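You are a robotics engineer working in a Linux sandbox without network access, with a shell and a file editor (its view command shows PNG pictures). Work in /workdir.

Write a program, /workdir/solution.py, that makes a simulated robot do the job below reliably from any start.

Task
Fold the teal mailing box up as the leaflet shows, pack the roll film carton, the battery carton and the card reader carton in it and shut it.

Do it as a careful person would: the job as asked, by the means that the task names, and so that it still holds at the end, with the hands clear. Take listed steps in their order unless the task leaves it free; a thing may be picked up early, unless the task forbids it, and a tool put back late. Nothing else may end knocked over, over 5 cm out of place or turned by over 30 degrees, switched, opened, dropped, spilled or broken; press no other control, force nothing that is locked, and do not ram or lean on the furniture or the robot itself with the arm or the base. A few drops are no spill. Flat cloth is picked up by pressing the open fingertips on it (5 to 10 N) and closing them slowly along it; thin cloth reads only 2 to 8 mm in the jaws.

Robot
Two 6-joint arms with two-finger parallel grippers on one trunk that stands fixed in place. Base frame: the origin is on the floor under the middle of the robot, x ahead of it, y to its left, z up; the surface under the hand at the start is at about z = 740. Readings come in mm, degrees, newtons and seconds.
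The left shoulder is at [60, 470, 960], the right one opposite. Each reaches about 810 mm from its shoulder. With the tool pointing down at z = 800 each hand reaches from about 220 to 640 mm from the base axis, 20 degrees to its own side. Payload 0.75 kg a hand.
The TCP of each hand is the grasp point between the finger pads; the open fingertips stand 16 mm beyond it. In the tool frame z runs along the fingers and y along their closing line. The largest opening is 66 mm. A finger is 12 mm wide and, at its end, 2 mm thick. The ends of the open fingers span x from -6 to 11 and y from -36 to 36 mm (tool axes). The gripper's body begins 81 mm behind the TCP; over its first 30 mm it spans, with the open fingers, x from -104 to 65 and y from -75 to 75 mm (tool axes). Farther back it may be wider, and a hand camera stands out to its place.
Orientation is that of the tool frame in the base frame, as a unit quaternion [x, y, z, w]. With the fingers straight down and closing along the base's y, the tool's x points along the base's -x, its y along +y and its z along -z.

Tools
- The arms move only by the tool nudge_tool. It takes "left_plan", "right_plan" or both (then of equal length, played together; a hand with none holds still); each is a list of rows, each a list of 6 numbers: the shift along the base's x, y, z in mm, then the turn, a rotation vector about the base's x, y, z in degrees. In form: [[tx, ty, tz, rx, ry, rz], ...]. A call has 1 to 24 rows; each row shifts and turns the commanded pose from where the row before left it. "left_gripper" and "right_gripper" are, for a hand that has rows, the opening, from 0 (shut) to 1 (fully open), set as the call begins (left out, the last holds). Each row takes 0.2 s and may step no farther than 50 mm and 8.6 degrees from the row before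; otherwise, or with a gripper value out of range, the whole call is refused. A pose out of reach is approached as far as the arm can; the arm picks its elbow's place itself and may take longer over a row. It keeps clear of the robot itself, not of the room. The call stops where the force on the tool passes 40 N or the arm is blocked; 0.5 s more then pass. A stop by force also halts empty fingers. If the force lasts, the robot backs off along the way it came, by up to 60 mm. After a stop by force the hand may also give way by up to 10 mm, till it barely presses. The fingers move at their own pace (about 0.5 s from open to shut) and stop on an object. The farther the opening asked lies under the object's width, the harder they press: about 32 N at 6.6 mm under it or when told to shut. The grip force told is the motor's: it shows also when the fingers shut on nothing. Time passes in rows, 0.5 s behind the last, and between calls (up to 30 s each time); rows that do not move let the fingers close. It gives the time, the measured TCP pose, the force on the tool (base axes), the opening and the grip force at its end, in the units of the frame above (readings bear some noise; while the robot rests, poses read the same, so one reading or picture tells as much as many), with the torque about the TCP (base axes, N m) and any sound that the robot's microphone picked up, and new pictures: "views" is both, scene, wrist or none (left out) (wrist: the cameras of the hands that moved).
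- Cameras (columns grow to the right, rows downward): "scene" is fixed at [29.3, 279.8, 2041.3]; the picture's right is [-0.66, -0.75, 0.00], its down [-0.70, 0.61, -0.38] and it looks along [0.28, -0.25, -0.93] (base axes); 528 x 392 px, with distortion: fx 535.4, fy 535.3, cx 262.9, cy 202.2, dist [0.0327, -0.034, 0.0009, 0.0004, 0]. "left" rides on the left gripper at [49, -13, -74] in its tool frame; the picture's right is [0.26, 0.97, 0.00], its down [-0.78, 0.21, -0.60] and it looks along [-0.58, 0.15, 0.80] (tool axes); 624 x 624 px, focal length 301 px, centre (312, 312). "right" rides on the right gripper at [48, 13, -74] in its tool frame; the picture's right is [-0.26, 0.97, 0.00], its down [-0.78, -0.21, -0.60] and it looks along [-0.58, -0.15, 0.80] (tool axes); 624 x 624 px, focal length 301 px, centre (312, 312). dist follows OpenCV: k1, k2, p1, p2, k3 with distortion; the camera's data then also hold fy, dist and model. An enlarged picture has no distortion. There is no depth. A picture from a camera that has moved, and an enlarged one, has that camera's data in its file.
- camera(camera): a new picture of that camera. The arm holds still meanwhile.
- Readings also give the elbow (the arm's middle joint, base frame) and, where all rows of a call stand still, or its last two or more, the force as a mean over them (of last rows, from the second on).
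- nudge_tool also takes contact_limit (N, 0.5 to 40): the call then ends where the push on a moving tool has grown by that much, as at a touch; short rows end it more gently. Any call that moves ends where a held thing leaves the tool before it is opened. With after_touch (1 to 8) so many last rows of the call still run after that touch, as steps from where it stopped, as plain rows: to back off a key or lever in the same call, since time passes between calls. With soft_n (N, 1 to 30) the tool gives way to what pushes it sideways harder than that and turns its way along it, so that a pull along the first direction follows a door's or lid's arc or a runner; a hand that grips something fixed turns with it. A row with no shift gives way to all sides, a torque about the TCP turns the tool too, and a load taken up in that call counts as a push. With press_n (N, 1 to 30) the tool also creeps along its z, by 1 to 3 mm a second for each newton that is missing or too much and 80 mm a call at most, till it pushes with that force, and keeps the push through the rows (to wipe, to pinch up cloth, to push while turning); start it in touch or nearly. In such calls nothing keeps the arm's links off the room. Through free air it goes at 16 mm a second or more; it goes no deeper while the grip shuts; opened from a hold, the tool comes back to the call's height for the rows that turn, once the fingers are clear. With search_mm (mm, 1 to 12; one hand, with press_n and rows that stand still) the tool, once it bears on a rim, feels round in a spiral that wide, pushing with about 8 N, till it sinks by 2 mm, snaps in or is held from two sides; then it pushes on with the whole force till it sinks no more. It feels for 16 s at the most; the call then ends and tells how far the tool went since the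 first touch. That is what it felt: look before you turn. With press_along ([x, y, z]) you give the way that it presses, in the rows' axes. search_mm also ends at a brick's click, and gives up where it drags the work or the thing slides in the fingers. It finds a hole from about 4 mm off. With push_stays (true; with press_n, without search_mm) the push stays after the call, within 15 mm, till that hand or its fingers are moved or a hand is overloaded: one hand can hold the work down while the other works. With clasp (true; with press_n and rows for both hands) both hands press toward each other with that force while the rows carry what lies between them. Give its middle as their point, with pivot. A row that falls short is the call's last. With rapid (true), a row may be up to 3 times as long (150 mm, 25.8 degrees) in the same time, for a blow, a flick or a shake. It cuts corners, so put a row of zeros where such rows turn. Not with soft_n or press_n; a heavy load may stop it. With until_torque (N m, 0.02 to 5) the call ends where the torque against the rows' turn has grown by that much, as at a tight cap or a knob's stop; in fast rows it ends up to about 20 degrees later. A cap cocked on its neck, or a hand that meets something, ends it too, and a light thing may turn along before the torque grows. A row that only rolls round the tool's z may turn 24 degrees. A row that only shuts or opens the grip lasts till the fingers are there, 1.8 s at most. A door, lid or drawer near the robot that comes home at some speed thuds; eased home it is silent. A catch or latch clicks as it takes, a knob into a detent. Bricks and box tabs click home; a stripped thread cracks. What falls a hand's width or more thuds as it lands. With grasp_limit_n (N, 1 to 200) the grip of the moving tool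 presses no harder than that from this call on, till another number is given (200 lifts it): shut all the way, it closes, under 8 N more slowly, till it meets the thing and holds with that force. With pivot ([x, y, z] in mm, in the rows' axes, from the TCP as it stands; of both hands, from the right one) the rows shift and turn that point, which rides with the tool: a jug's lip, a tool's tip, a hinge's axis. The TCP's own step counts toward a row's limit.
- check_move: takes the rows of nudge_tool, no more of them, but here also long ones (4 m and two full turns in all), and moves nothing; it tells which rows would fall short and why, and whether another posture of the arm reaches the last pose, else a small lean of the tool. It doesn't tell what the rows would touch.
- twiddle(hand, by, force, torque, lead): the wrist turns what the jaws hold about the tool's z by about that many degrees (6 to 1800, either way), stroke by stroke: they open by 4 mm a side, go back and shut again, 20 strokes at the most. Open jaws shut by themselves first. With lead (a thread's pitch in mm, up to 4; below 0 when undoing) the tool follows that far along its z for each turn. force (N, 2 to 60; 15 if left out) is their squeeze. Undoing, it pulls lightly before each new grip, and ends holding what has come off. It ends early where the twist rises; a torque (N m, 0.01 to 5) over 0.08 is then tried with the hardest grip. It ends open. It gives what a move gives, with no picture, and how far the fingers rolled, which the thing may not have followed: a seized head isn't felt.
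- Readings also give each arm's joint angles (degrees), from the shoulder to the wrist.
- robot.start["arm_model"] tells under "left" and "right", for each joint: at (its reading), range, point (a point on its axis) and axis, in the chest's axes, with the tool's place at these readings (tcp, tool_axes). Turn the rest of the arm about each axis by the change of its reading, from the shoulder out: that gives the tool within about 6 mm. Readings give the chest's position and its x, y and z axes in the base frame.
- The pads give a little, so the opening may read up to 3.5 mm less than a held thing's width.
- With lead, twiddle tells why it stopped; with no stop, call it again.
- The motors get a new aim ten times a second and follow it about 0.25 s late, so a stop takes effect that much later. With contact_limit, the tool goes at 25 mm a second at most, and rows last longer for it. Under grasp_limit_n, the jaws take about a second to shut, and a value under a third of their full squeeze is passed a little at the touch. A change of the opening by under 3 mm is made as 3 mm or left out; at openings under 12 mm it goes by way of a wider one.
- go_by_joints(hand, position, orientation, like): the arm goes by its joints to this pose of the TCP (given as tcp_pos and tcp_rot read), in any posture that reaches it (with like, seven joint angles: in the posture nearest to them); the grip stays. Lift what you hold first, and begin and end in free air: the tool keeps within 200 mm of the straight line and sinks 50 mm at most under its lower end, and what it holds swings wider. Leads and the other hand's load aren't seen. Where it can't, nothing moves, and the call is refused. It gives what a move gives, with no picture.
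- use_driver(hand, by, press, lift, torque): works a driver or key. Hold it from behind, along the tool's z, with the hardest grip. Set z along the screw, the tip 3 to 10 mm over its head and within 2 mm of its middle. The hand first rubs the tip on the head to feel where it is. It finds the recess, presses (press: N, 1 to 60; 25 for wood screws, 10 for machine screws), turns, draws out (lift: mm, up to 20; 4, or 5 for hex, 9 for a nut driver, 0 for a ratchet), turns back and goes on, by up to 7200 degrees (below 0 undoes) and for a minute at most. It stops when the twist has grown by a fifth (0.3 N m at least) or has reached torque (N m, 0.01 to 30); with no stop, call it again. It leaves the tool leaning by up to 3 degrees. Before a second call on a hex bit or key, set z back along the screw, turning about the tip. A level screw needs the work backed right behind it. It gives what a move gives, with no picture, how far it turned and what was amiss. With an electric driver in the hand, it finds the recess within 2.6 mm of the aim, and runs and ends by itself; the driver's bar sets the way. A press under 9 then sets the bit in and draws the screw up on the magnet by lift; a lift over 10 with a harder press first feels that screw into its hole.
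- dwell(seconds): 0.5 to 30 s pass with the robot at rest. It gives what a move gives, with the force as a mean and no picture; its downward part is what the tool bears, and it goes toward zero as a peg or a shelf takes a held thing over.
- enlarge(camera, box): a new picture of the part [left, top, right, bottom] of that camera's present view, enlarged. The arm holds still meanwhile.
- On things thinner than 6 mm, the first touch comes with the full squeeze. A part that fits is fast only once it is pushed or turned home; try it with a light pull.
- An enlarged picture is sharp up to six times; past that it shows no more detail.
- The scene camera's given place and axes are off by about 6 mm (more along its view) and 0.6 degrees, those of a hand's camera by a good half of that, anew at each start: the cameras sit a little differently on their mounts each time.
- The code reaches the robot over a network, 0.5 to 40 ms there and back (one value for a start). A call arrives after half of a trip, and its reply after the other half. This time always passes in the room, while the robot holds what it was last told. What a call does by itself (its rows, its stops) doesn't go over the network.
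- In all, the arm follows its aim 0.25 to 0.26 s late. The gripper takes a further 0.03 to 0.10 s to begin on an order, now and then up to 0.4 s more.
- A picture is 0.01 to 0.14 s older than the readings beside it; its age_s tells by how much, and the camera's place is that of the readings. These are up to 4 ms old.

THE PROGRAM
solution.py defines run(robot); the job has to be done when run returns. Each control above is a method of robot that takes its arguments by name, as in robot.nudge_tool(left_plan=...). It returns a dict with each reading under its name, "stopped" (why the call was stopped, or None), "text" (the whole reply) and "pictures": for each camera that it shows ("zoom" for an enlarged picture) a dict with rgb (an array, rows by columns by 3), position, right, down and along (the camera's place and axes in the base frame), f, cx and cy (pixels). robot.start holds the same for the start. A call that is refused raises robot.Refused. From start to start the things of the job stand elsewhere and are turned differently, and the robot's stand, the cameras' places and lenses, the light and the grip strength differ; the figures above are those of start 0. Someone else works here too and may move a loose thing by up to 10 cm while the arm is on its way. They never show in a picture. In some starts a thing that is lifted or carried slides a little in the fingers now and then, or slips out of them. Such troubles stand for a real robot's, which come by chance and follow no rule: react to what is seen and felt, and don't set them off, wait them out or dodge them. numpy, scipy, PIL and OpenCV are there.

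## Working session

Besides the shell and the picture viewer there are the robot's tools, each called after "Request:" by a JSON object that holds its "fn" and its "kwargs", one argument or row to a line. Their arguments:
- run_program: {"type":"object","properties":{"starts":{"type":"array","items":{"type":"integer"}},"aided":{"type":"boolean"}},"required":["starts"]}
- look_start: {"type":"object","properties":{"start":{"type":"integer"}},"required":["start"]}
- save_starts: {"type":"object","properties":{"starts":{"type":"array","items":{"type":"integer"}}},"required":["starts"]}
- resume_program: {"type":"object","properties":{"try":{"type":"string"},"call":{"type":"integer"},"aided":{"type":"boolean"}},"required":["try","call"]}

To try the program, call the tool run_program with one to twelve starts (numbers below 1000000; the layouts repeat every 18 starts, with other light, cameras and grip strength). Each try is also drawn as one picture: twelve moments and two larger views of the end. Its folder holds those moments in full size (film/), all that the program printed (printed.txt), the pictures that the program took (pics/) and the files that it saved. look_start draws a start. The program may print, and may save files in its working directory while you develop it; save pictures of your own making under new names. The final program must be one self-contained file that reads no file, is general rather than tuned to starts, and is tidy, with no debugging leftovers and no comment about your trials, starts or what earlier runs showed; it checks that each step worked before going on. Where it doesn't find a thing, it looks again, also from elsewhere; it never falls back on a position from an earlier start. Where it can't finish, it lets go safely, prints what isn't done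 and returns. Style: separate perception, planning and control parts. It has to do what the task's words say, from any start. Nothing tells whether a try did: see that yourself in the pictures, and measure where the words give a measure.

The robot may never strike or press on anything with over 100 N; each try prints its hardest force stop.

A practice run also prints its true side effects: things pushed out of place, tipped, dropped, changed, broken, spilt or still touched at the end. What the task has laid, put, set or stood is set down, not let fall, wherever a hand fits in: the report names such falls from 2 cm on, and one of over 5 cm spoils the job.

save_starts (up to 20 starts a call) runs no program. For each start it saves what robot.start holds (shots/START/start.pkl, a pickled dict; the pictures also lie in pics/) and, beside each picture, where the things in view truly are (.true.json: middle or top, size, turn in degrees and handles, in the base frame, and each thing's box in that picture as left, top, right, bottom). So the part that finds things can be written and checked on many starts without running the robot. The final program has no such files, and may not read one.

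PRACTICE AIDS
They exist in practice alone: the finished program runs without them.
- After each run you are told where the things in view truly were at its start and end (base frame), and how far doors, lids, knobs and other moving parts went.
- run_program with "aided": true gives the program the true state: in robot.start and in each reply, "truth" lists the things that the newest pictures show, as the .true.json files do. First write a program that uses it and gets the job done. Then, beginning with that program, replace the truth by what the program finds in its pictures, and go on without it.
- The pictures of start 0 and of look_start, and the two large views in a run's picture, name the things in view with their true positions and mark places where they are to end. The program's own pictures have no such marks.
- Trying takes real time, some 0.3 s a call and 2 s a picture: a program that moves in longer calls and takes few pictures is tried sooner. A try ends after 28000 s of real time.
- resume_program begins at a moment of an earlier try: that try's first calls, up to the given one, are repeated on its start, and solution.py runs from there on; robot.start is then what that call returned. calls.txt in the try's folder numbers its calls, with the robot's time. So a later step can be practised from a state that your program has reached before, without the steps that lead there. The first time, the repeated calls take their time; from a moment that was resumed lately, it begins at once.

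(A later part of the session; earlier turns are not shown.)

```bash
cd /workdir && cat dev/h_plan.py
```

```text
def facing(z, x):
    """Tool axes with the fingers along z and the tool's x as near to x as may be."""
    z = unit(z)
    y = unit(np.cross(z, x))
    return np.stack([np.cross(y, z), y, z], 1)


def leaning(heading, lean, roll=0.0):
    """Tool axes: fingers down but tipped by `lean` toward the compass direction `heading`, the camera on the
    side they come from, then rolled about the fingers."""
    return turn(EZ * heading) @ turn(EY * -lean) @ np.diag([-1.0, 1, -1]) @ turn(EZ * roll)


def placed(point, axes, tool_point=(3, 0, 16)):
    """The tool pose with these axes that puts a point of the tool (the tip of the shut fingers) at a place."""
    return pose(np.asarray(point, float) - axes @ tool_point, axes)


READY = vec(30, 10, 100, 0, 60, 0)


def posture(arm, tool):
    """Joint angles for a tool pose with the wrist bent the usual way; None if there are none."""
    q = arm.kin.solve(tool, READY)
    if q is not None and q[4] < 0:
        q = np.r_[q[:3], wrap(q[3] + 180), -q[4], wrap(q[5] + 180)]
    if q is not None:
        q[3:] = wrap(q[3:])
    return q if arm.kin.margin(q) > 4 else None


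def bearing(arm, point):
    return np.degrees(np.arctan2(*(np.asarray(point)[1::-1] - arm.kin.shoulder[1::-1])))


def finger_section(opening, back):
    """Points on the fingers' surface at this distance behind their end, in the tool's frame."""
    low, high = -2 - 0.38 * min(back, 71), 8.5 + 0.176 * back + max(0, min(back, 66) - 54) * 0.57
    faces = 0.1 * back, 1.5 + min(0.435 * back, 15.5 + 0.176 * back)
    return np.array([(x, side * (opening / 2 + y), 16 - back)
                     for y in faces for x in np.linspace(low, high, 3) for side in (-1, 1)])


@lru_cache
def finger_points(opening):
    return np.concatenate([finger_section(opening, back) for back in (0, 4, 9, 14, 20, 27, 35, 44, 54, 66, 78)])


def block(xs, ys, zs, spacing=20):
    axes = [np.linspace(a, b, int(abs(b - a) / spacing) + 2) for a, b in (xs, ys, zs)]
    return np.stack(np.meshgrid(*axes), -1).reshape(-1, 3)


BODY = np.concatenate([block((-22, 20), (-76, 76), (-74, -100)), block((-110, -40), (-26, 26), (-90, -140)),
                       block((20, 63), (-25, 25), (-71, -90)), block((-25, 25), (-30, 30), (-110, -220))])


def hand_points(tool, opening):
    return apply(tool, np.concatenate([finger_points(opening), BODY]))


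def parking(arm, eye):
    """A posture at the arm's own side in which it hides little of the table from the scene camera."""
    rays = np.concatenate([block((190, 540), (-60, 470), (TABLE_Z, TABLE_Z), 35),
                           block((290, 620), (-390, -100), (TABLE_Z, TABLE_Z), 35)]) - eye
    rays /= np.linalg.norm(rays, axis=1)[:, None]
    choices = []
    for rank, (x, y, z) in enumerate(((300, 480, 980), (280, 560, 940), (240, 640, 900), (130, 720, 900), (20, 740, 900))):
        point = vec(x, -y * arm.kin.sign, z)
        q = posture(arm, placed(point, leaning(bearing(arm, point), 0)))
        if q is not None:
            tool, joints, _ = arm.kin.chain(q)
            links = np.concatenate([np.linspace(joints[1:3], joints[2:4], 8).reshape(-1, 3), apply(tool, BODY[::4])])
            apart = np.linalg.norm(np.cross(links[:, None] - eye, rays), axis=2).min(0)
            choices.append(((apart < 40).sum() + 3 * rank, q))
    return min(choices, key=lambda choice: choice[0])[1]


def overlook(arm, point, height):
    """A tool pose from which the hand's camera looks down on a point of the table."""
    heading = bearing(arm, point)
    reach = np.clip(np.linalg.norm(point[:2] - arm.kin.shoulder[:2]) - 0.5 * height, 220, 480)
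    return placed((*arm.kin.shoulder[:2] + reach * vec(cosd(heading), sind(heading)), point[2] + height), leaning(heading, 0))


def survey_postures(arm, box):
    """Postures from which the hand's camera sees the flat blank from many sides, one after the other."""
    middle = apply(box, (0, 50, 0))
    middle[:2] = np.clip(middle[:2], (280, -50), (400, 200))
    heading = bearing(arm, middle)
    postures = []
    for swing, lean, roll, height in ((0, 5, 0, 140), (-60, 30, 10, 105), (-60, 35, 80, 100), (0, 40, 130, 100),
                                      (60, 35, 50, 95), (50, 30, -50, 115), (0, 45, -120, 95), (0, 20, -70, 95)):
        axes = leaning(heading + swing, lean, roll + swing)
        sight = axes @ nominal_mount(arm.hand)[:3, 2]
        tip = middle + height * EZ - np.r_[unit(sight[:2]) * min(90, -height * np.hypot(*sight[:2]) / sight[2]), 0]
        for back in range(0, 200, 10):
            tool = placed(tip - back * vec(cosd(heading), sind(heading), 0), axes)
            tool[0, 3] -= max(0.0, hand_points(tool, 66)[:, 0].max() - 470)
            q = posture(arm, tool)
            if q is not None and 35 < q[2] < 150 and abs(q[3]) < 95 and 18 < q[4] < 115:
                postures.append(q)
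                break
    return postures


def crease_frame(angles, name):
    """A frame on a crease, in the box's frame: x along the crease's axis, y the way the panel points at an
    angle of zero, z the way it folds."""
    parent, point, axis, _ = PANELS[name]
    return panel_poses(angles)[parent] @ pose(point, np.stack([axis, np.cross(EZ, axis), EZ], 1))


def on_arc(frame, angle, radius, along=0.0, lift=0.0):
    """The point at this radius on a panel folded by this angle, `lift` off its middle plane toward its inside."""
    return apply(frame, (along, radius * cosd(angle) - lift * sind(angle), radius * sind(angle) + lift * cosd(angle)))


def lowest_tip(axes, opening=0.0, side=1):
    """The point of a finger's end that touches a level surface first."""
    slope = axes[2, 0]
    return vec(3.25 if abs(slope) < 0.03 else -2 if slope > 0 else 8.5, side * opening / 2, 16)


class Room:
    """What a hand has to keep clear of."""

    PLATE = vec(178, 0, 845)
    FAR, FAR_SLOPE = 490.0, 0.5
    RIGHT, RIGHT_HEIGHT = -60.0, 42.0

    def __init__(self, box, angles, far=FAR, cartons=()):
        self.table, self.far = box[2, 3], far
        self.cards = {name: (inverse(box @ m), np.r_[PANELS[name][3].min(0), 0], np.r_[PANELS[name][3].max(0), CARD])
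                      for name, m in panel_poses(angles).items()}
        self.lying = {name for name, m in panel_poses(angles).items() if m[2, 2] > 0.99}
        for carton in cartons:
            self.cards[carton.name] = inverse(carton.place), carton.size * (-0.5, -0.5, 0), carton.size * (0.5, 0.5, 1)

    def to_card(self, points, but=()):
        nearest = np.inf
        for name, (back, low, high) in self.cards.items():
            if name not in but:
                p = apply(back, points)
                nearest = min(nearest, np.linalg.norm(np.maximum(np.maximum(low - p, p - high), 0), axis=1).min())
        return nearest

    def clearance(self, tools, opening, working=True, but=()):
        """The least distance (mm) of a hand at these poses. Working fingers may touch the table and the card."""
        fingers, body = (np.concatenate([apply(tool, part) for tool in tools]) for part in (finger_points(opening), BODY))
        x, y, z = np.concatenate([fingers, body]).T
        free = body if working else np.concatenate([fingers, body])
        height = z - self.table
        return min(np.maximum(x - self.PLATE[0], z - self.PLATE[2]).min(),
                   np.maximum(self.far + self.FAR_SLOPE * height - x, self.RIGHT - y).min(),
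                   np.maximum(y - self.RIGHT, height - self.RIGHT_HEIGHT).min() if not working else np.inf,
                   free[:, 2].min() - self.table, self.to_card(free, but) - 4)


def slack(arm, tools):
    """How many degrees the arm keeps from its joints' ends, from a stretched elbow and from a straight wrist."""
    q, least = posture(arm, tools[0]), np.inf
    for tool in tools:
        q = None if q is None else arm.kin.solve(tool, q)
        if q is None:
            return -99.0
        least = min(least, arm.kin.margin(q) - 3, q[2] - 27, q[4] - 10, 110 - abs(q[3]))
    return least


def strained_slack(arm, mark, opening):
    """A push is made by aiming beyond the mark. That aim, too, has to be in reach and clear of the robot."""
    q = posture(arm, mark.tool)
    if q is None:
        return -99.0
    q = q + arm.strain_of(q, mark.push)
    x, _, z = hand_points(arm.kin.forward(q), opening).T
    return min(3 * (arm.kin.margin(q) - 2), np.maximum(x - Room.PLATE[0], z - Room.PLATE[2]).min())


def swept(tools, opening):
    return cKDTree(np.concatenate([hand_points(tool, opening) for tool in tools]))


def gap(first, second):
    """The least distance between the spaces that two hands sweep."""
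    small, large = sorted((first, second), key=lambda tree: tree.n)
    return min(large.query(small.data, distance_upper_bound=40)[0].min(), 40.0)


class Stroke:
    """A way for one hand to do something: an opening (mm) and named runs of marks in the box's frame.
    `cost` tells how much less it is liked than others. `touches` names the standing panels that the fingers
    may come near, `moves` the panels that will have left their place, and `shared` the runs for which the other
    hand's work is planned, if not all."""

    def __init__(self, opening, cost=0.0, touches=PANELS, moves=(), shared=(), **runs):
        self.opening, self.cost, self.runs = opening, cost, runs
        self.touches, self.moves, self.shared = touches, moves, shared

    def marks(self, box, *names):
        return [mark.seen_from(box) for name in names or self.runs for mark in self.runs[name]]

    def seen_from(self, frame):
        return Stroke(self.opening, self.cost, self.touches, self.moves, self.shared,
                      **{name: self.marks(frame, name) for name in self.runs})

    def tools(self, box, *names):
        kept = []
        for mark in self.marks(box, *names):
            if all(np.abs(mark.tool - tool).max() > 10 or np.abs(mark.tool - tool)[:3, :3].max() > 0.15 for tool in kept):
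                kept.append(mark.tool)
        return kept

    @property
    def widest(self):
        return max(mark.opening or self.opening for marks in self.runs.values() for mark in marks)


ENOUGH = 16.0


def rated(arm, strokes, box, room):
    """Those of the strokes that can be done, each with the least of its margins and the space it sweeps."""
    found = []
    for stroke in strokes:
        tools = stroke.tools(box)
        margin = min(slack(arm, tools), ENOUGH)
        if margin > 0:
            margin = min(margin, strained_slack(arm, max(stroke.marks(box), key=lambda mark: mark.push @ mark.push),
                                                stroke.widest))
        if margin > 0:
            descent = np.concatenate([apply(tools[0], finger_points(stroke.opening)) + z * EZ for z in range(0, 41, 8)])
            margin = min(margin, room.clearance(tools, stroke.widest, but=stroke.moves), 3 * (room.to_card(descent) - 3))
        if margin > 0 and stroke.touches is not PANELS:
            fingers = np.concatenate([apply(tool, finger_points(stroke.opening)) for tool in tools])
            margin = min(margin, 2 * (room.to_card(fingers, room.lying.union(stroke.touches)) - 4))
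        if margin > 0:
            found.append((margin, stroke, swept(stroke.tools(box, *stroke.shared), stroke.widest)))
    return found


def best_pair(first, second):
    """Of two hands' rated strokes, the two that go together best, and their worth."""
    def worth(a, b, apart=np.inf):
        margin = min(a[0], b[0], apart - 12)
        return margin - a[1].cost - b[1].cost if margin > 0 else -np.inf

    best = -np.inf, None, None
    for a, b in sorted(product(first, second), key=lambda pair: -worth(*pair)):
        if worth(a, b) <= best[0]:
            break
        best = max(best, (worth(a, b, gap(a[2], b[2])), a[1], b[1]), key=lambda choice: choice[0])
    return best


def best_team(work, *helps):
    """The rated stroke of one hand that goes best with each of several jobs of the other hand.
    Gives its worth, the stroke and the other hand's strokes."""
    best = -np.inf,
    for choice in sorted(work, key=lambda choice: choice[1].cost - choice[0]):
        if choice[0] - choice[1].cost <= best[0]:
            break
        pairs = [best_pair([choice], job) for job in helps]
        worth = min((pair[0] for pair in pairs), default=choice[0] - choice[1].cost)
        best = max(best, (worth, choice[1], *(pair[2] for pair in pairs)), key=lambda team: team[0])
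    return best


def route(arm, goal, opening, room, other, lowest=0, forced=False):
    """A clear path in free air, no lower than this over the table, from where the arm is aimed to a tool pose,
    which it comes down on. If `forced`, the best path is taken however tight it is."""
    end = posture(arm, goal)
    if end is None:
        raise Trouble(f"the {arm.hand} hand can't reach {goal[:3, 3].round()}")
    width, best = max(opening, round(arm.opening)), (-np.inf, None)
    for back, height in product((0, 50, 110, 200), (50, 100, 150, 220, 290)):
        over = []
        for tool in (arm.aimed_tool, goal):
            rise = pose((0, 0, max(room.table + max(height, lowest) - apply(tool, (3, 0, 16))[2], 0))) @ tool
            over.append([rise, pose(back * unit(vec(0, -arm.kin.sign, 0))) @ rise])
        try:
            up = arm.line([Mark(tool) for tool in over[0]], (arm.aim, NO_PUSH))
            down = arm.line([Mark(tool) for tool in over[1]], (end, NO_PUSH))[::-1]
        except Trouble:
            continue
        across = arm.swing(down[0][0], up[-1][0])
        tools = [arm.kin.forward(q) for q in np.linspace(up[-1][0], down[0][0], 2 * len(across) + 1)]
        margin = min(room.clearance(tools, width, working=False) - 4, min(q[4] for q, _ in up + down) - 6, 12)
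        if other:
            margin = min(margin, gap(swept(tools, width), swept([other.tool], round(other.opening))) - 8)
        if margin > best[0]:
            best = margin, up + across + down[1:] + [(end, NO_PUSH)]
        if margin >= 12:
            break
    if best[1] is None or best[0] < -2 and not forced:
        raise Trouble(f"the {arm.hand} hand finds no clear way")
    return [step for step, before in zip(best[1], [None] + best[1])
            if before is None or np.abs(step[0] - before[0]).max() > 1e-3]


def holds(arm, box, spots, force=19):
    """Strokes that press the shut fingers on the card at one of these spots."""
    for rank, spot in enumerate(spots):
        for axes, lean in natural_axes(arm, box, (*spot, 0), (0, 10, 20, 28, 36, 44, 52), swings=(0, 25, 50)):
            over, on = (placed((*spot, z), axes, lowest_tip(axes)) for z in (CARD + 12, CARD))
            yield Stroke(0, 1.5 * rank + lean / 20, (), press=[Mark(over), Mark(on, speed=40), Mark(on, -force * EZ)])


def next_stage(box, station):
    """Where to slide the box next on its way to a station. A blank that has to turn far does so about its middle,
    where there is room for that, and by no more than the fingertips can follow at one go."""
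    left = yaw_of(inverse(box) @ station)
< truncated lines 314-466 >
...rees(np.arctan2(low[2], -71.5 - low[1])), np.hypot(low[2], 71.5 + low[1])
    for lean, tilt in product((0, 12, -12, 24, -24), (15, 24)):
        def at(y, z, push=(0, 0), opening=64, slant=1.0):
            axes = turn(EX * (4 + (tilt - 4) * slant)) @ turn(EY * lean * slant) @ np.diag([-1.0, 1, -1])
            return Mark(placed((along, y, z), axes, lowest_tip(axes, max(opening, 9))), (0, *push), 70, opening)

        def inside(y, z, opening, push=(0, 0)):
            return at(y, z, push, opening, opening / 64)

        arc = [at(-71.5 - r * cosd(a), 1.5 + r * sind(a), (4 * sind(a), 4 * cosd(a)), opening)
               for a, r, opening in zip(np.linspace(min(first, 110), 119, 7), np.linspace(max(radius, 70), 77, 7),
                                        (24, 24, 44, 44, 64, 64, 64))]
        over = [at(-32, 65, (0, -5)), at(-25, 57, (1, -6)), at(-24, 44, (0, -7))]
        yield Stroke(24, abs(lean) / 12 + (tilt > 20), shared=["tip"],
                     tip=[at(min(low[1], end[1]) - 16, max(low[2], 30), opening=24), *arc, over[0]],
                     roll=[*over[1:], inside(-29, 31, 54, (-2, -6)), inside(-36, 22, 42, (-2, -4)), inside(-47, 20, 29)],
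                     pinch=[inside(-63, 20, 0)] * 3,
                     ease=[inside(-48, 20, 40), inside(-42, 45, 50), inside(-40, 80, 50)],
                     undo=[inside(-36, 22, 42), inside(-26, 33, 56), at(-22, 48), at(-24, 68), at(-45, 95), at(-70, 110)])


def strip_presses(force=17):
    """Strokes that press on the strip on top of the double front wall, the fingers' ends across it."""
    for along, lean, yaw, flip in product((-66, 66, -55, 55), (10, 20, 30), (0, 25, -25), (1, -1)):
        axes = turn(EZ * yaw) @ turn(EY * lean * np.sign(along)) @ facing(-EZ, flip * EY)
        over, on = (placed((along, -68, z), axes) for z in (74, 60))
        yield Stroke(0, lean / 20 + abs(yaw) / 25 + (abs(along) > 60),
                     press=[Mark(over), Mark(on, speed=40), Mark(on, -force * EZ)])


def touching(axes, point, normal, depth):
    """The tool pose in which the shut fingers, `depth` mm behind their end, push on a point along a normal."""
    section = finger_section(0, depth)
    middle = section.mean(0)
    return placed(point - normal * ((section - middle) @ axes.T @ normal).max(), axes, middle)


def natural_axes(arm, box, point, leans, rolls=(90, -90, 0, 180), swings=(0, 25)):
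    """Tool axes, in the box's frame, that suit an arm at a point of the box, each with its lean."""
    for swing, lean, roll in product(swings, leans, rolls):
        if lean or not swing:
            yield box[:3, :3].T @ leaning(bearing(arm, apply(box, point)) + swing * arm.kin.sign, lean, roll), lean


def ear_pushes(arm, box, angles, name):
    """Strokes that swing an ear round its crease, far enough to stay, and let it come back. They push low and
    far out on the ear, since a push elsewhere tips the side wall instead. Once the side wall is held, the ear is
    pressed flat on it: it has to stay square, or the back wall would jam under it."""
    frame = crease_frame(angles, name)
    upward = np.sign(PANELS[name][3][0, 0] * PANELS[name][2][0])
    first, deepest, squeeze = (angles[name], 174, 11) if is_locked(angles) else (angles[name], 145, 0)
    for axes, lean in natural_axes(arm, box, on_arc(frame, 0, 0, 110 * upward), (10, 20, 30, 40), range(0, 360, 45),
                                   (-50, -25, 0, 25, 50, 75)):
        def at(angle, lift=-CARD / 2, force=0.0):
            normal = unit(normal_at(frame, angle) * (1, 1, 0))
            point = on_arc(frame, angle, np.interp(angle, (30, 90), (55, 44)), 109 * upward)
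            return Mark(touching(axes, point + lift * normal, normal, 6), force * normal, 80)

        def at_upper_edge(angle):
            upper = apply(inverse(frame @ pose(rotation=turn(EX * angle))) @ at(angle).tool, finger_section(0, 34))
            return upper[:, 1].min(), upper[:, 2].max()

        lever, overhang = at_upper_edge(first)
        if (lever > 38 or first > 45) and overhang < 30:
            yield Stroke(0, max(52 - lever, 0) / 2 * (first < 45) + max(overhang - 15, 0) / 2
                         + max(at_upper_edge(deepest)[1], 0) * squeeze / 20, moves=[name],
                         fold=[at(first, -max(overhang, 0) - 13)] + [at(a) for a in np.linspace(first, deepest, 11)]
                         + [at(deepest, force=squeeze)] * 2 * (squeeze > 0),
                         ease=[at(a) for a in np.arange(deepest - 25, 0.59 * deepest - 50, -22)])


def side_pushes(arm, box, angles, name, deepest=102, places=(0,)):
    """Strokes that push a side wall upright by its upper edge and let it come back."""
    frame = crease_frame(angles, name)
    inward = -frame[:3, 1]
    for rank, place in enumerate(places):
        for axes, lean in natural_axes(arm, box, on_arc(frame, 90, 53), (0, 10, 20, 30, 40), range(0, 360, 45), (0, 25, 50)):
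            def at(angle, lift=-CARD / 2):
                return Mark(touching(axes, on_arc(frame, angle, 53) + lift * inward + place * EY, inward, 22), speed=80)

            overhang = max(0.0, -axes[:, 2] @ inward)
            yield Stroke(0, 2 * rank + lean / 10 + 30 * overhang,
                         fold=[at(angles[name], -14), at(angles[name]), at(80), at(deepest)], ease=[at(60)])


def ear_presses(angles, name):
    """Strokes that pinch an ear and press it down on the base, which stands its side wall upright."""
    side = PANELS[name][0]
    x, y = np.sign(PANELS[name][3][0])

    def spot(angle):
        return apply(panel_poses({**angles, side: angle})[name], (x * 120, y * 116, CARD / 2))

    across = unit(panel_poses({**angles, side: 85})[name][:3, 2] * (1, 1, 0))
    across *= np.sign(across[1])
    for lean, tilt, flip in product((0, 14, -14, 28, -28), (0, 10), (1, -1)):
        along = np.cross(across, EZ)
        axes = turn(along * -tilt) @ turn(across * lean) @ np.stack([-flip * along, flip * across, -EZ], 1)
        start = spot(angles[side])
        yield Stroke(26, abs(lean) / 14 + tilt / 5,
                     grip=[Mark(placed(start + 28 * EZ, axes)), Mark(placed(start, axes), speed=80)]
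                     + [Mark(placed(start, axes), opening=0)] * 3,
                     press=[Mark(placed(spot(a), axes), -force * EZ, 60) for a, force in ((82, 6), (93, 11), (93, 11))],
                     ease=[Mark(placed(spot(86), axes), speed=60), Mark(placed(spot(86), axes), opening=26)])


PACKING = {"roll film": (0, 39, 0), "battery": (-31, -15, 90), "card reader": (31, -15, 90)}
HOLD = vec(73, 53)
HOVER = 78.0


def is_packed(carton):
    """Whether a carton, given in the box's frame, lies where it leaves room for the wings and the flap."""
    return (np.abs(carton.corners()[:, :2] - (0, 1.7)) < HOLD + 3).all()


def packing_places(carton, packed):
    """Free places for a carton in the box's frame, the planned one first."""
    x, y, yaw = PACKING[carton.name]
    taken = Room(pose(-1000 * EZ), {}, cartons=packed)
    rim = block(*[(-side / 2, side / 2) for side in carton.size[:2]], (5, 5), 6)
    free = []
    for dx, dy, turned in sorted(product(range(-96, 97, 6), range(-84, 85, 6), (0, 90)), key=np.linalg.norm):
        place = flat_pose(x + dx, y + dy, yaw + turned, CARD)
        points = apply(place, rim)
        if (np.abs(points[:, :2] - (0, 1.7)) < HOLD).all() and taken.to_card(points) > 4 \
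                and all(np.linalg.norm(place[:3, 3] - other[:3, 3]) > 10 for other in free):
            free.append(place)
            yield place


def carton_grips():
    """Tool poses, in a carton's frame, that grip it across its width, the best liked first."""
    for cost, lean, tilt in sorted((abs(lean) / 10 + abs(tilt) / 3, lean, tilt) for lean, tilt
                                   in product((0, 12, -12, 24, -24, 34, -34), (0, 5, -5, 10, -10))):
        for flip in (1, -1):
            yield cost, placed((0, 0, 5), turn(EX * tilt) @ turn(EY * lean) @ facing(-EZ, flip * EX), (-1, 0, 16))


def onto_carton(place, grip, opening):
    """A stroke, in the base frame, that lowers the hand to its grip on a carton at this place."""
    return Stroke(opening, touches=(), lower=[Mark(pose(z * EZ) @ place @ grip, speed=100) for z in (HOVER, 0)])


def best_carry(arm, carton, goal, room):
    """The grip with which the arm can best take a carton to a place in the base frame.
    Gives its worth, the grip, and the carton's pose there."""
    def margin(place, grip, spare):
        found = rated(arm, [onto_carton(place, grip, min(carton.size[1] + spare, 66))], np.eye(4), room)
        return found[0][0] if found else -np.inf

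    best = -np.inf,
    for cost, grip in carton_grips():
        if ENOUGH - cost <= best[0]:
            break
        taking = margin(carton.place, grip, 24)
        for place in (goal, goal @ flat_pose(0, 0, 180)) if taking - cost > best[0] else ():
            best = max(best, (min(taking, margin(place, grip, 9)) - cost, grip, place), key=lambda choice: choice[0])
    return best


COVER = ("back", "lid", "flap", "wingL", "wingR")
LID_CREASE, FLAP_CREASE = PANELS["lid"][1][1], PANELS["flap"][1][1]


def lid_lifts(angles):
    """Strokes that take the flap by its faces and raise the back wall and the lid with it."""
    for lean, flip, highest in product((0, 15, -15, 30, -30), (1, -1), (80, 70)):
        def at(back, flap, radius=22, **more):
            m = panel_poses(dict(back=back, flap=flap))["flap"]
            axes = m[:3, :3] @ turn(EZ * lean) @ facing(-EY, flip * EX)
            return Mark(placed(apply(m, (0, FLAP_CREASE + radius, CARD / 2)), axes), speed=120, **more)

        back, flap = angles["back"] + 0.7 * angles["lid"], angles["flap"] + 0.3 * angles["lid"]
        rests = 0.59 * (highest - 16)
        yield Stroke(36, abs(lean) / 15 + (80 - highest) / 3, moves=COVER,
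                     grip=[at(back, flap, 65), at(back, flap)] + [at(back, flap, opening=0)] * 3,
                     lift=[at(a, np.interp(a, (0, 45, 80), (flap, 55, 42))) for a in np.linspace(back, highest, 8)[1:]]
                     + [at(a, 50) for a in np.linspace(highest, rests, 4)[1:]],
                     ease=[at(rests, 50, opening=36)] * 2 + [at(rests, 50, 65, opening=36)])


SHUT_FINGERS = np.concatenate([finger_section(0, back) for back in range(0, 50, 2)])


def against(m, axes, y, end):
    """The tool pose in which the shut fingers touch the outer face of a panel (pose m) that ends at `end`,
    their tip at `y`."""
    tool = placed(apply(m, (0, y, 0)), axes)
    points = apply(inverse(m) @ tool, SHUT_FINGERS)
    return pose(-points[points[:, 1] <= end, 2].max() * m[:3, 2]) @ tool


HANDED_OVER = dict(back=90, lid=44)


def lid_pushes(angles):
    """Strokes that push the lid over from behind till the wings are between the side walls, and later back the
    box up by its back wall."""
    for lean, swing, roll in product((30, 38), (0, 20, -20), (0, 90, 180, -90)):
        axes = leaning(swing - 90, lean, roll)

        def at(back, lid, radius, force=0.0, clear=0.0):
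            m = panel_poses(dict(back=back, lid=lid))["lid"]
            return Mark(pose(clear * EY) @ against(m, axes, LID_CREASE + radius, FLAP_CREASE + 1), force * m[:3, 2], 120)

        back, lid, last = angles["back"], angles["lid"], HANDED_OVER["lid"]
        behind = against(panel_poses(dict(back=88))["back"], axes, LID_CREASE - 10, LID_CREASE + 1)
        yield Stroke(0, abs(swing) / 20 + (roll != 0), moves=COVER,
                     lift=[at(back, lid, 108, clear=45), at(back, lid, 108)]
                     + [at(a, lid, 108, 2) for a in np.linspace(back, 91, 6)[1:]],
                     fold=[at(91, a, 105, 3) for a in np.linspace(lid, last, 6)[1:]],
                     prop=[at(91, last, 105, clear=30), Mark(pose((0, 25, 20)) @ behind), Mark(pose(15 * EY) @ behind),
                           Mark(behind, speed=60)],
                     brace=[Mark(behind, -3 * EY)],
                     ease=[Mark(pose(15 * EY) @ behind), Mark(pose((0, 25, 20)) @ behind)])


def flap_pushes(angles, force=20, span=50):
    """Strokes that first hold the box by its front wall and then take the lid over. With the jaws astride the
    flap's crease, one finger steers the flap in behind the front wall and the other brings the lid down."""
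    over_box = Room(np.eye(4), {**angles, **HANDED_OVER})
    for lean, sideways, side in product((38, 46), (0, 12, -12), (1, -1)):
        def tilted(by):
            return turn(EX * by) @ turn(EY * sideways) @ np.diag([-side, side, -1.0])

        def on_flap(lid, flap, least=3, radius=30, clear=0.0):
            m = panel_poses(dict(back=89, lid=lid, flap=flap))["flap"]
            axes = tilted(max(np.degrees(np.arcsin(radius * sind(flap) / span)) + lid - 91, least))
            push = np.interp(flap, (angles["flap"], 105), (0, 4.5)) * m[:3, 2] - 2 * EZ * (least < 4)
            return Mark(placed(apply(m, (0, FLAP_CREASE + radius, -clear)), axes, lowest_tip(axes, span, -side)), push, 60, span)

        def on_lid(lid, tilt, force):
            m, axes = panel_poses(dict(back=89, lid=lid))["lid"], tilted(tilt)
            return Mark(placed(apply(m, (0, FLAP_CREASE - 44, 0)), axes, lowest_tip(axes, 64, side)), -force * EZ, 60, 64)

        over, on = (placed((0, -68, z), tilted(lean), lowest_tip(tilted(lean))) for z in (72, 57.5))
        flap = angles["flap"]
        if over_box.to_card(hand_points(on, 0), set(PANELS) - set(COVER)) > 7:
            yield Stroke(0, abs(sideways) / 12, moves=COVER, shared=["press", "take"],
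                         press=[Mark(over), Mark(on, speed=40), Mark(on, force * vec(0, 0.3, -1))],
                         take=[Mark(on), Mark(pose((0, -35, 20)) @ on), Mark(pose((0, -35, 115)) @ on),
                               on_flap(44, flap, lean, clear=16), on_flap(44, flap, lean), on_flap(53, flap + 14, lean)],
                         fold=[on_flap(54, flap + 16), on_flap(57, 80), on_flap(60, 92), on_flap(63, 101), on_flap(66, 105)],
                         tuck=[on_flap(71, 104), on_flap(76, 101)],
                         shut=[on_lid(77, 6, 6), on_lid(80, 0, 8), on_lid(86, 0, 10), on_lid(91, 3, 12), on_lid(91, 3, 18)],
                         ease=[on_lid(91, 3, 0), on_lid(85, 0, 0), on_lid(75, 0, 0)])


def lid_presses(angles):
    """Strokes that press the lid down near its flap."""
    for lean, swing, roll in product((10, 20, 30), (0, 25, -25), (0, 90, 180, -90)):
        axes = leaning(swing + 90, lean, roll)

        def at(lid, force=0.0):
            m = panel_poses(dict(back=88, lid=lid))["lid"]
            return Mark(against(m, axes, FLAP_CREASE - 16, FLAP_CREASE), -force * EZ, 50)

        first = min(angles["lid"] + angles["back"] - 88, 88)
        yield Stroke(0, abs(swing) / 25 + lean / 20, moves=COVER,
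                     press=[at(first - 10), at(first), at((first + 92) / 2, 6), at(92, 9), at(92, 20)],
                     ease=[at(92), at(86), at(78)])
```

```bash
cd /workdir && sed -n 308,470p dev/h_plan.py
```

```text
def next_stage(box, station):
    """Where to slide the box next on its way to a station. A blank that has to turn far does so about its middle,
    where there is room for that, and by no more than the fingertips can follow at one go."""
    left = yaw_of(inverse(box) @ station)
    if abs(left) < 50:
        return station
    yaw = yaw_of(box) + left / np.ceil(abs(left) / 42)
    return flat_pose(378, 175, yaw, box[2, 3]) @ pose((0, -58, 0))


def stages_between(box, goal):
    shift = inverse(box) @ goal
    steps = int((np.linalg.norm(shift[:2, 3]) + 2.5 * abs(yaw_of(shift))) / 15) + 1
    return [blend(box, goal, s) for s in np.linspace(0, 1, steps + 1)]


def drags(arm, stages, room, force=9):
    """Strokes, in the base frame, that press a fingertip on the card and slide it through these poses."""
    box = stages[0]
    own = -arm.kin.sign * stages[len(stages) // 2][1, :2]
    spots = [np.clip((0, 40) + radius * own, (-65, -100), (65, 200)) for radius in (85, 135, 45)]
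    for margin, stroke, _ in rated(arm, holds(arm, box, spots, force), box, room):
        last = stroke.runs["press"][-1]
        way = [(stage @ last.tool)[:3, 3] for stage in stages]
        pull = 0.8 * force * unit(way[-1] - way[0] + 1e-6)
        yield Stroke(0, stroke.cost + (ENOUGH - margin) / 2, moves=PANELS, press=stroke.marks(box),
                     slide=[Mark(stage @ last.tool, last.push + pull) for stage in stages])


def tows(arm, stages):
    """Strokes, in the base frame, that pinch the double front wall and slide the box through these poses."""
    for along, lean, tilt, flip in product((0, -30, 30), (0, 14, -14, 28, -28), (0, 6), (1, -1)):
        axes = turn(EX * tilt) @ turn(EY * lean) @ facing(-EZ, flip * EX)
        over, on = (placed((along, -68, z), axes) for z in (75, 38))
        yield Stroke(36, abs(along) / 30 + abs(lean) / 14 + tilt / 3 + 5 * (arm.kin.sign * stages[0][1, 1] < 0),
                     moves=PANELS,
                     grip=[Mark(stages[0] @ over), Mark(stages[0] @ on)] + [Mark(stages[0] @ on, opening=0)] * 5,
                     slide=[Mark(stage @ on, speed=100) for stage in stages],
                     ease=[Mark(stages[-1] @ on, opening=36)] * 2 + [Mark(stages[-1] @ over, opening=36)])


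def normal_at(frame, angle):
    return frame[:3, :3] @ (0, -sind(angle), cosd(angle))


def radial_at(frame, angle):
    return frame[:3, :3] @ (0, cosd(angle), sind(angle))


WIDTHS = dict(sideL=53.3, sideR=53.3, inner=52.1, wingL=45.0, wingR=45.0, flap=44.5)


def across_crease(name):
    """Ways to set the open jaws across a crease: the cost, the place along it, the tool's axes in the crease's
    frame, the side of the tool whose finger is the outer one, and the lean along the crease."""
    places = dict(wingL=(207, 195), wingR=(-207, -195), inner=(0, -15, 15)).get(name, (0, -25, 25, -45, 45))
    for (rank, along), lean, side in product(enumerate(places), (0, 12, -12, 25, -25), (1, -1)):
        yield 1.5 * rank + abs(lean) / 16, along, turn(EY * lean) @ np.diag([-side, side, -1.0]), side, lean


def levers(name, press=21):
    """Strokes that lift a panel's edge off the table. One fingertip presses on the card just inside the crease,
    the jaws pinch between there and the edge, and the hand rocks over. The fingertip's lower corner leads.
    All along the hand pushes toward the crease, so that the squeeze bears on the edge."""
    frame, width = crease_frame({}, name), WIDTHS[name]
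    for (cost, along, axes, side, lean), highest in product(across_crease(name), (47, 42)):
        def rocked(rock, span, back, height=0.0, down=0.0, inward=0.0, **more):
            turned = frame[:3, :3] @ turn(EX * rock) @ turn(EZ * -5 * np.sign(lean)) @ axes
            pivot = apply(frame, (along, -back, CARD / 2 + height))
            return Mark(placed(pivot, turned, lowest_tip(turned, span, -side)), -down * EZ - inward * frame[:3, 1], **more)

        span = int(width + 11)
        yield Stroke(span, cost + (47 - highest) / 2,
                     press=[rocked(-3, span, 3.5, 15, opening=span), rocked(-3, span, 3.5, speed=40, opening=span),
                            rocked(-3, span, 3.5, 0, press, opening=span)],
                     pinch=[rocked(-3, width + 3, 4, 0, press, 3, speed=10, opening=0)] * 3,
                     lift=[rocked(highest * share, width + 2, 6 + 3 * share, 0, press, 7, speed=30)
                           for share in (0.07, 0.2, 0.4, 0.6, 0.8, 1)]
                     + [rocked(highest - 5, width + 1, 8, 0, 4, speed=30)],
                     back=[rocked(highest - 10, span, 8, 5, opening=span)] * 2 + [rocked(15, span, 3, 14, opening=span)])


def folds(angles, name, deepest, opening=64):
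    """Strokes in which the outer finger's inner face gets behind a panel's raised edge, takes it all the way and
    lets it come back."""
    frame, first = crease_frame(angles, name), 12 if angles[name] < 45 else angles[name] - 10
    for cost, along, axes, side, _ in across_crease(name):
        axes = frame[:3, :3] @ turn(EX * -11) @ axes

        def behind(angle, beyond=0.0, depth=9.0):
            slant = min(angle + 17, 90)
            radius = WIDTHS[name] + beyond - depth * sind(slant)
            point = on_arc(frame, angle, radius, along, -CARD / 2 - depth * cosd(slant))
            return placed(point, axes, lowest_tip(axes, opening, side))

        yield Stroke(opening, cost,
                     fold=[Mark(behind(first, 9 * (first < 30)), speed=80), Mark(behind(first + 1), speed=60)]
                     + [Mark(behind(a), 5 * normal_at(frame, a) - 3 * radial_at(frame, a), 80)
                        for a in np.linspace(first + 9, deepest, max(int(deepest - first) // 12, 2))]
                     + [Mark(behind(deepest), -18 * EZ)] * 2 * (deepest > 160),
                     ease=[Mark(behind(a)) for a in np.arange(deepest - 18, 0.59 * deepest - 35, -18)])


FRONT = ("front", "top", "inner")


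def on_inner_wall(front, top, inner, radius, along=0.0):
    """A point on the outer face of the inner wall with the three creases at these angles, and the way into that face."""
    m = panel_poses(dict(front=front, top=top, inner=inner))["inner"]
    return apply(m, (along, PANELS["inner"][1][1] - radius, 0)), m[:3, 2]


def front_lifts(angles, highest=64):
    """Strokes that take the inner wall by its faces and raise the front wall with it."""
    first, top, inner = (angles[name] for name in FRONT)
    rests = 0.59 * (highest - 16)
    for along, lean, flip in product((0, 25, -25), (0, 12, -12, 24, -24), (1, -1)):
        def at(front, bend=0.0, radius=27, **more):
            point, into = on_inner_wall(front, top, inner + bend, radius, along)
            tilt = np.clip(90 - front - top - inner - bend, -8, 26)
            axes = turn(EX * tilt) @ turn(EY * lean) @ facing(-EZ, flip * EX)
            return Mark(placed(point + into * CARD / 2, axes), speed=80, **more)

        bends = np.interp(np.linspace(0, 1, 7), (0, 0.3, 1), (0, 8, 40 - top - inner))
        yield Stroke(36, abs(along) / 25 + abs(lean) / 12, moves=FRONT,
                     grip=[at(first, radius=70), at(first)] + [at(first, opening=0)] * 3,
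                     lift=[at(front, bend) for front, bend in zip(np.linspace(first, highest, 7), bends)] + [at(rests + 3)],
                     ease=[at(rests + 3, opening=36)] * 2 + [at(rests + 3, radius=70, opening=36)])


def inner_creasings(angles):
    """Strokes that crease the inner wall alone. The flank of the shut fingers bears on its raised end and swings
    it up while pushing hard toward the front wall, which keeps the strip between the two flat."""
    hinge = vec(0, PANELS["top"][1][1], CARD / 2)
    resting = on_inner_wall(*(angles[name] for name in FRONT), WIDTHS["inner"])[0]
    for lean, flip, last_tilt in product((0, 12, -12, 24, -24), (1, -1), (15, 8, 0)):
        def at(end, force=NO_PUSH, tilt=0.0):
            axes = turn(EX * -tilt) @ turn(EY * lean) @ facing(-EZ, flip * EX)
            return Mark(touching(axes, end, EY, 14), force, 50)

        def bearing_on(top, inner, force):
            end, into = on_inner_wall(0, top, inner, WIDTHS["inner"])
            return at(end, force * unit(hinge - end) + min(6, top / 3) * into, last_tilt * inner / 90)

        start = np.maximum(resting, (0, -np.inf, 19))
        yield Stroke(0, abs(lean) / 24 + (15 - last_tilt) / 4,
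                     press=[at(start - 12 * EY), at(start), at(start, 8 * unit(hinge - start)), bearing_on(12, 8, 16)],
                     fold=[bearing_on(15, inner, force) for inner, force in
                           ((12, 25), (22, 25), (35, 22), (48, 18), (60, 15), (72, 13), (84, 12))],
                     ease=[at(on_inner_wall(0, 15, 84, WIDTHS["inner"])[0], tilt=last_tilt), at(on_inner_wall(0, 5, 30, 62)[0] + 12 * EZ)])


def rolls(angles, along):
    """Strokes in which one finger stands the front wall up and tips the inner wall over the ears (`tip`), and later
    rolls it down while the other finger comes down outside the front wall, till the two pinch the walls together."""
    low, end = (on_inner_wall(*(angles[name] for name in FRONT), radius)[0] for radius in (22, 55))
    first, radius = np.degrees(np.arctan2(low[2], -71.5 - low[1])), np.hypot(low[2], 71.5 + low[1])
    for lean, tilt in product((0, 12, -12, 24, -24), (15, 24)):
        def at(y, z, push=(0, 0), opening=64, slant=1.0):
            axes = turn(EX * (4 + (tilt - 4) * slant)) @ turn(EY * lean * slant) @ np.diag([-1.0, 1, -1])
            return Mark(placed((along, y, z), axes, lowest_tip(axes, max(opening, 9))), (0, *push), 70, opening)
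```

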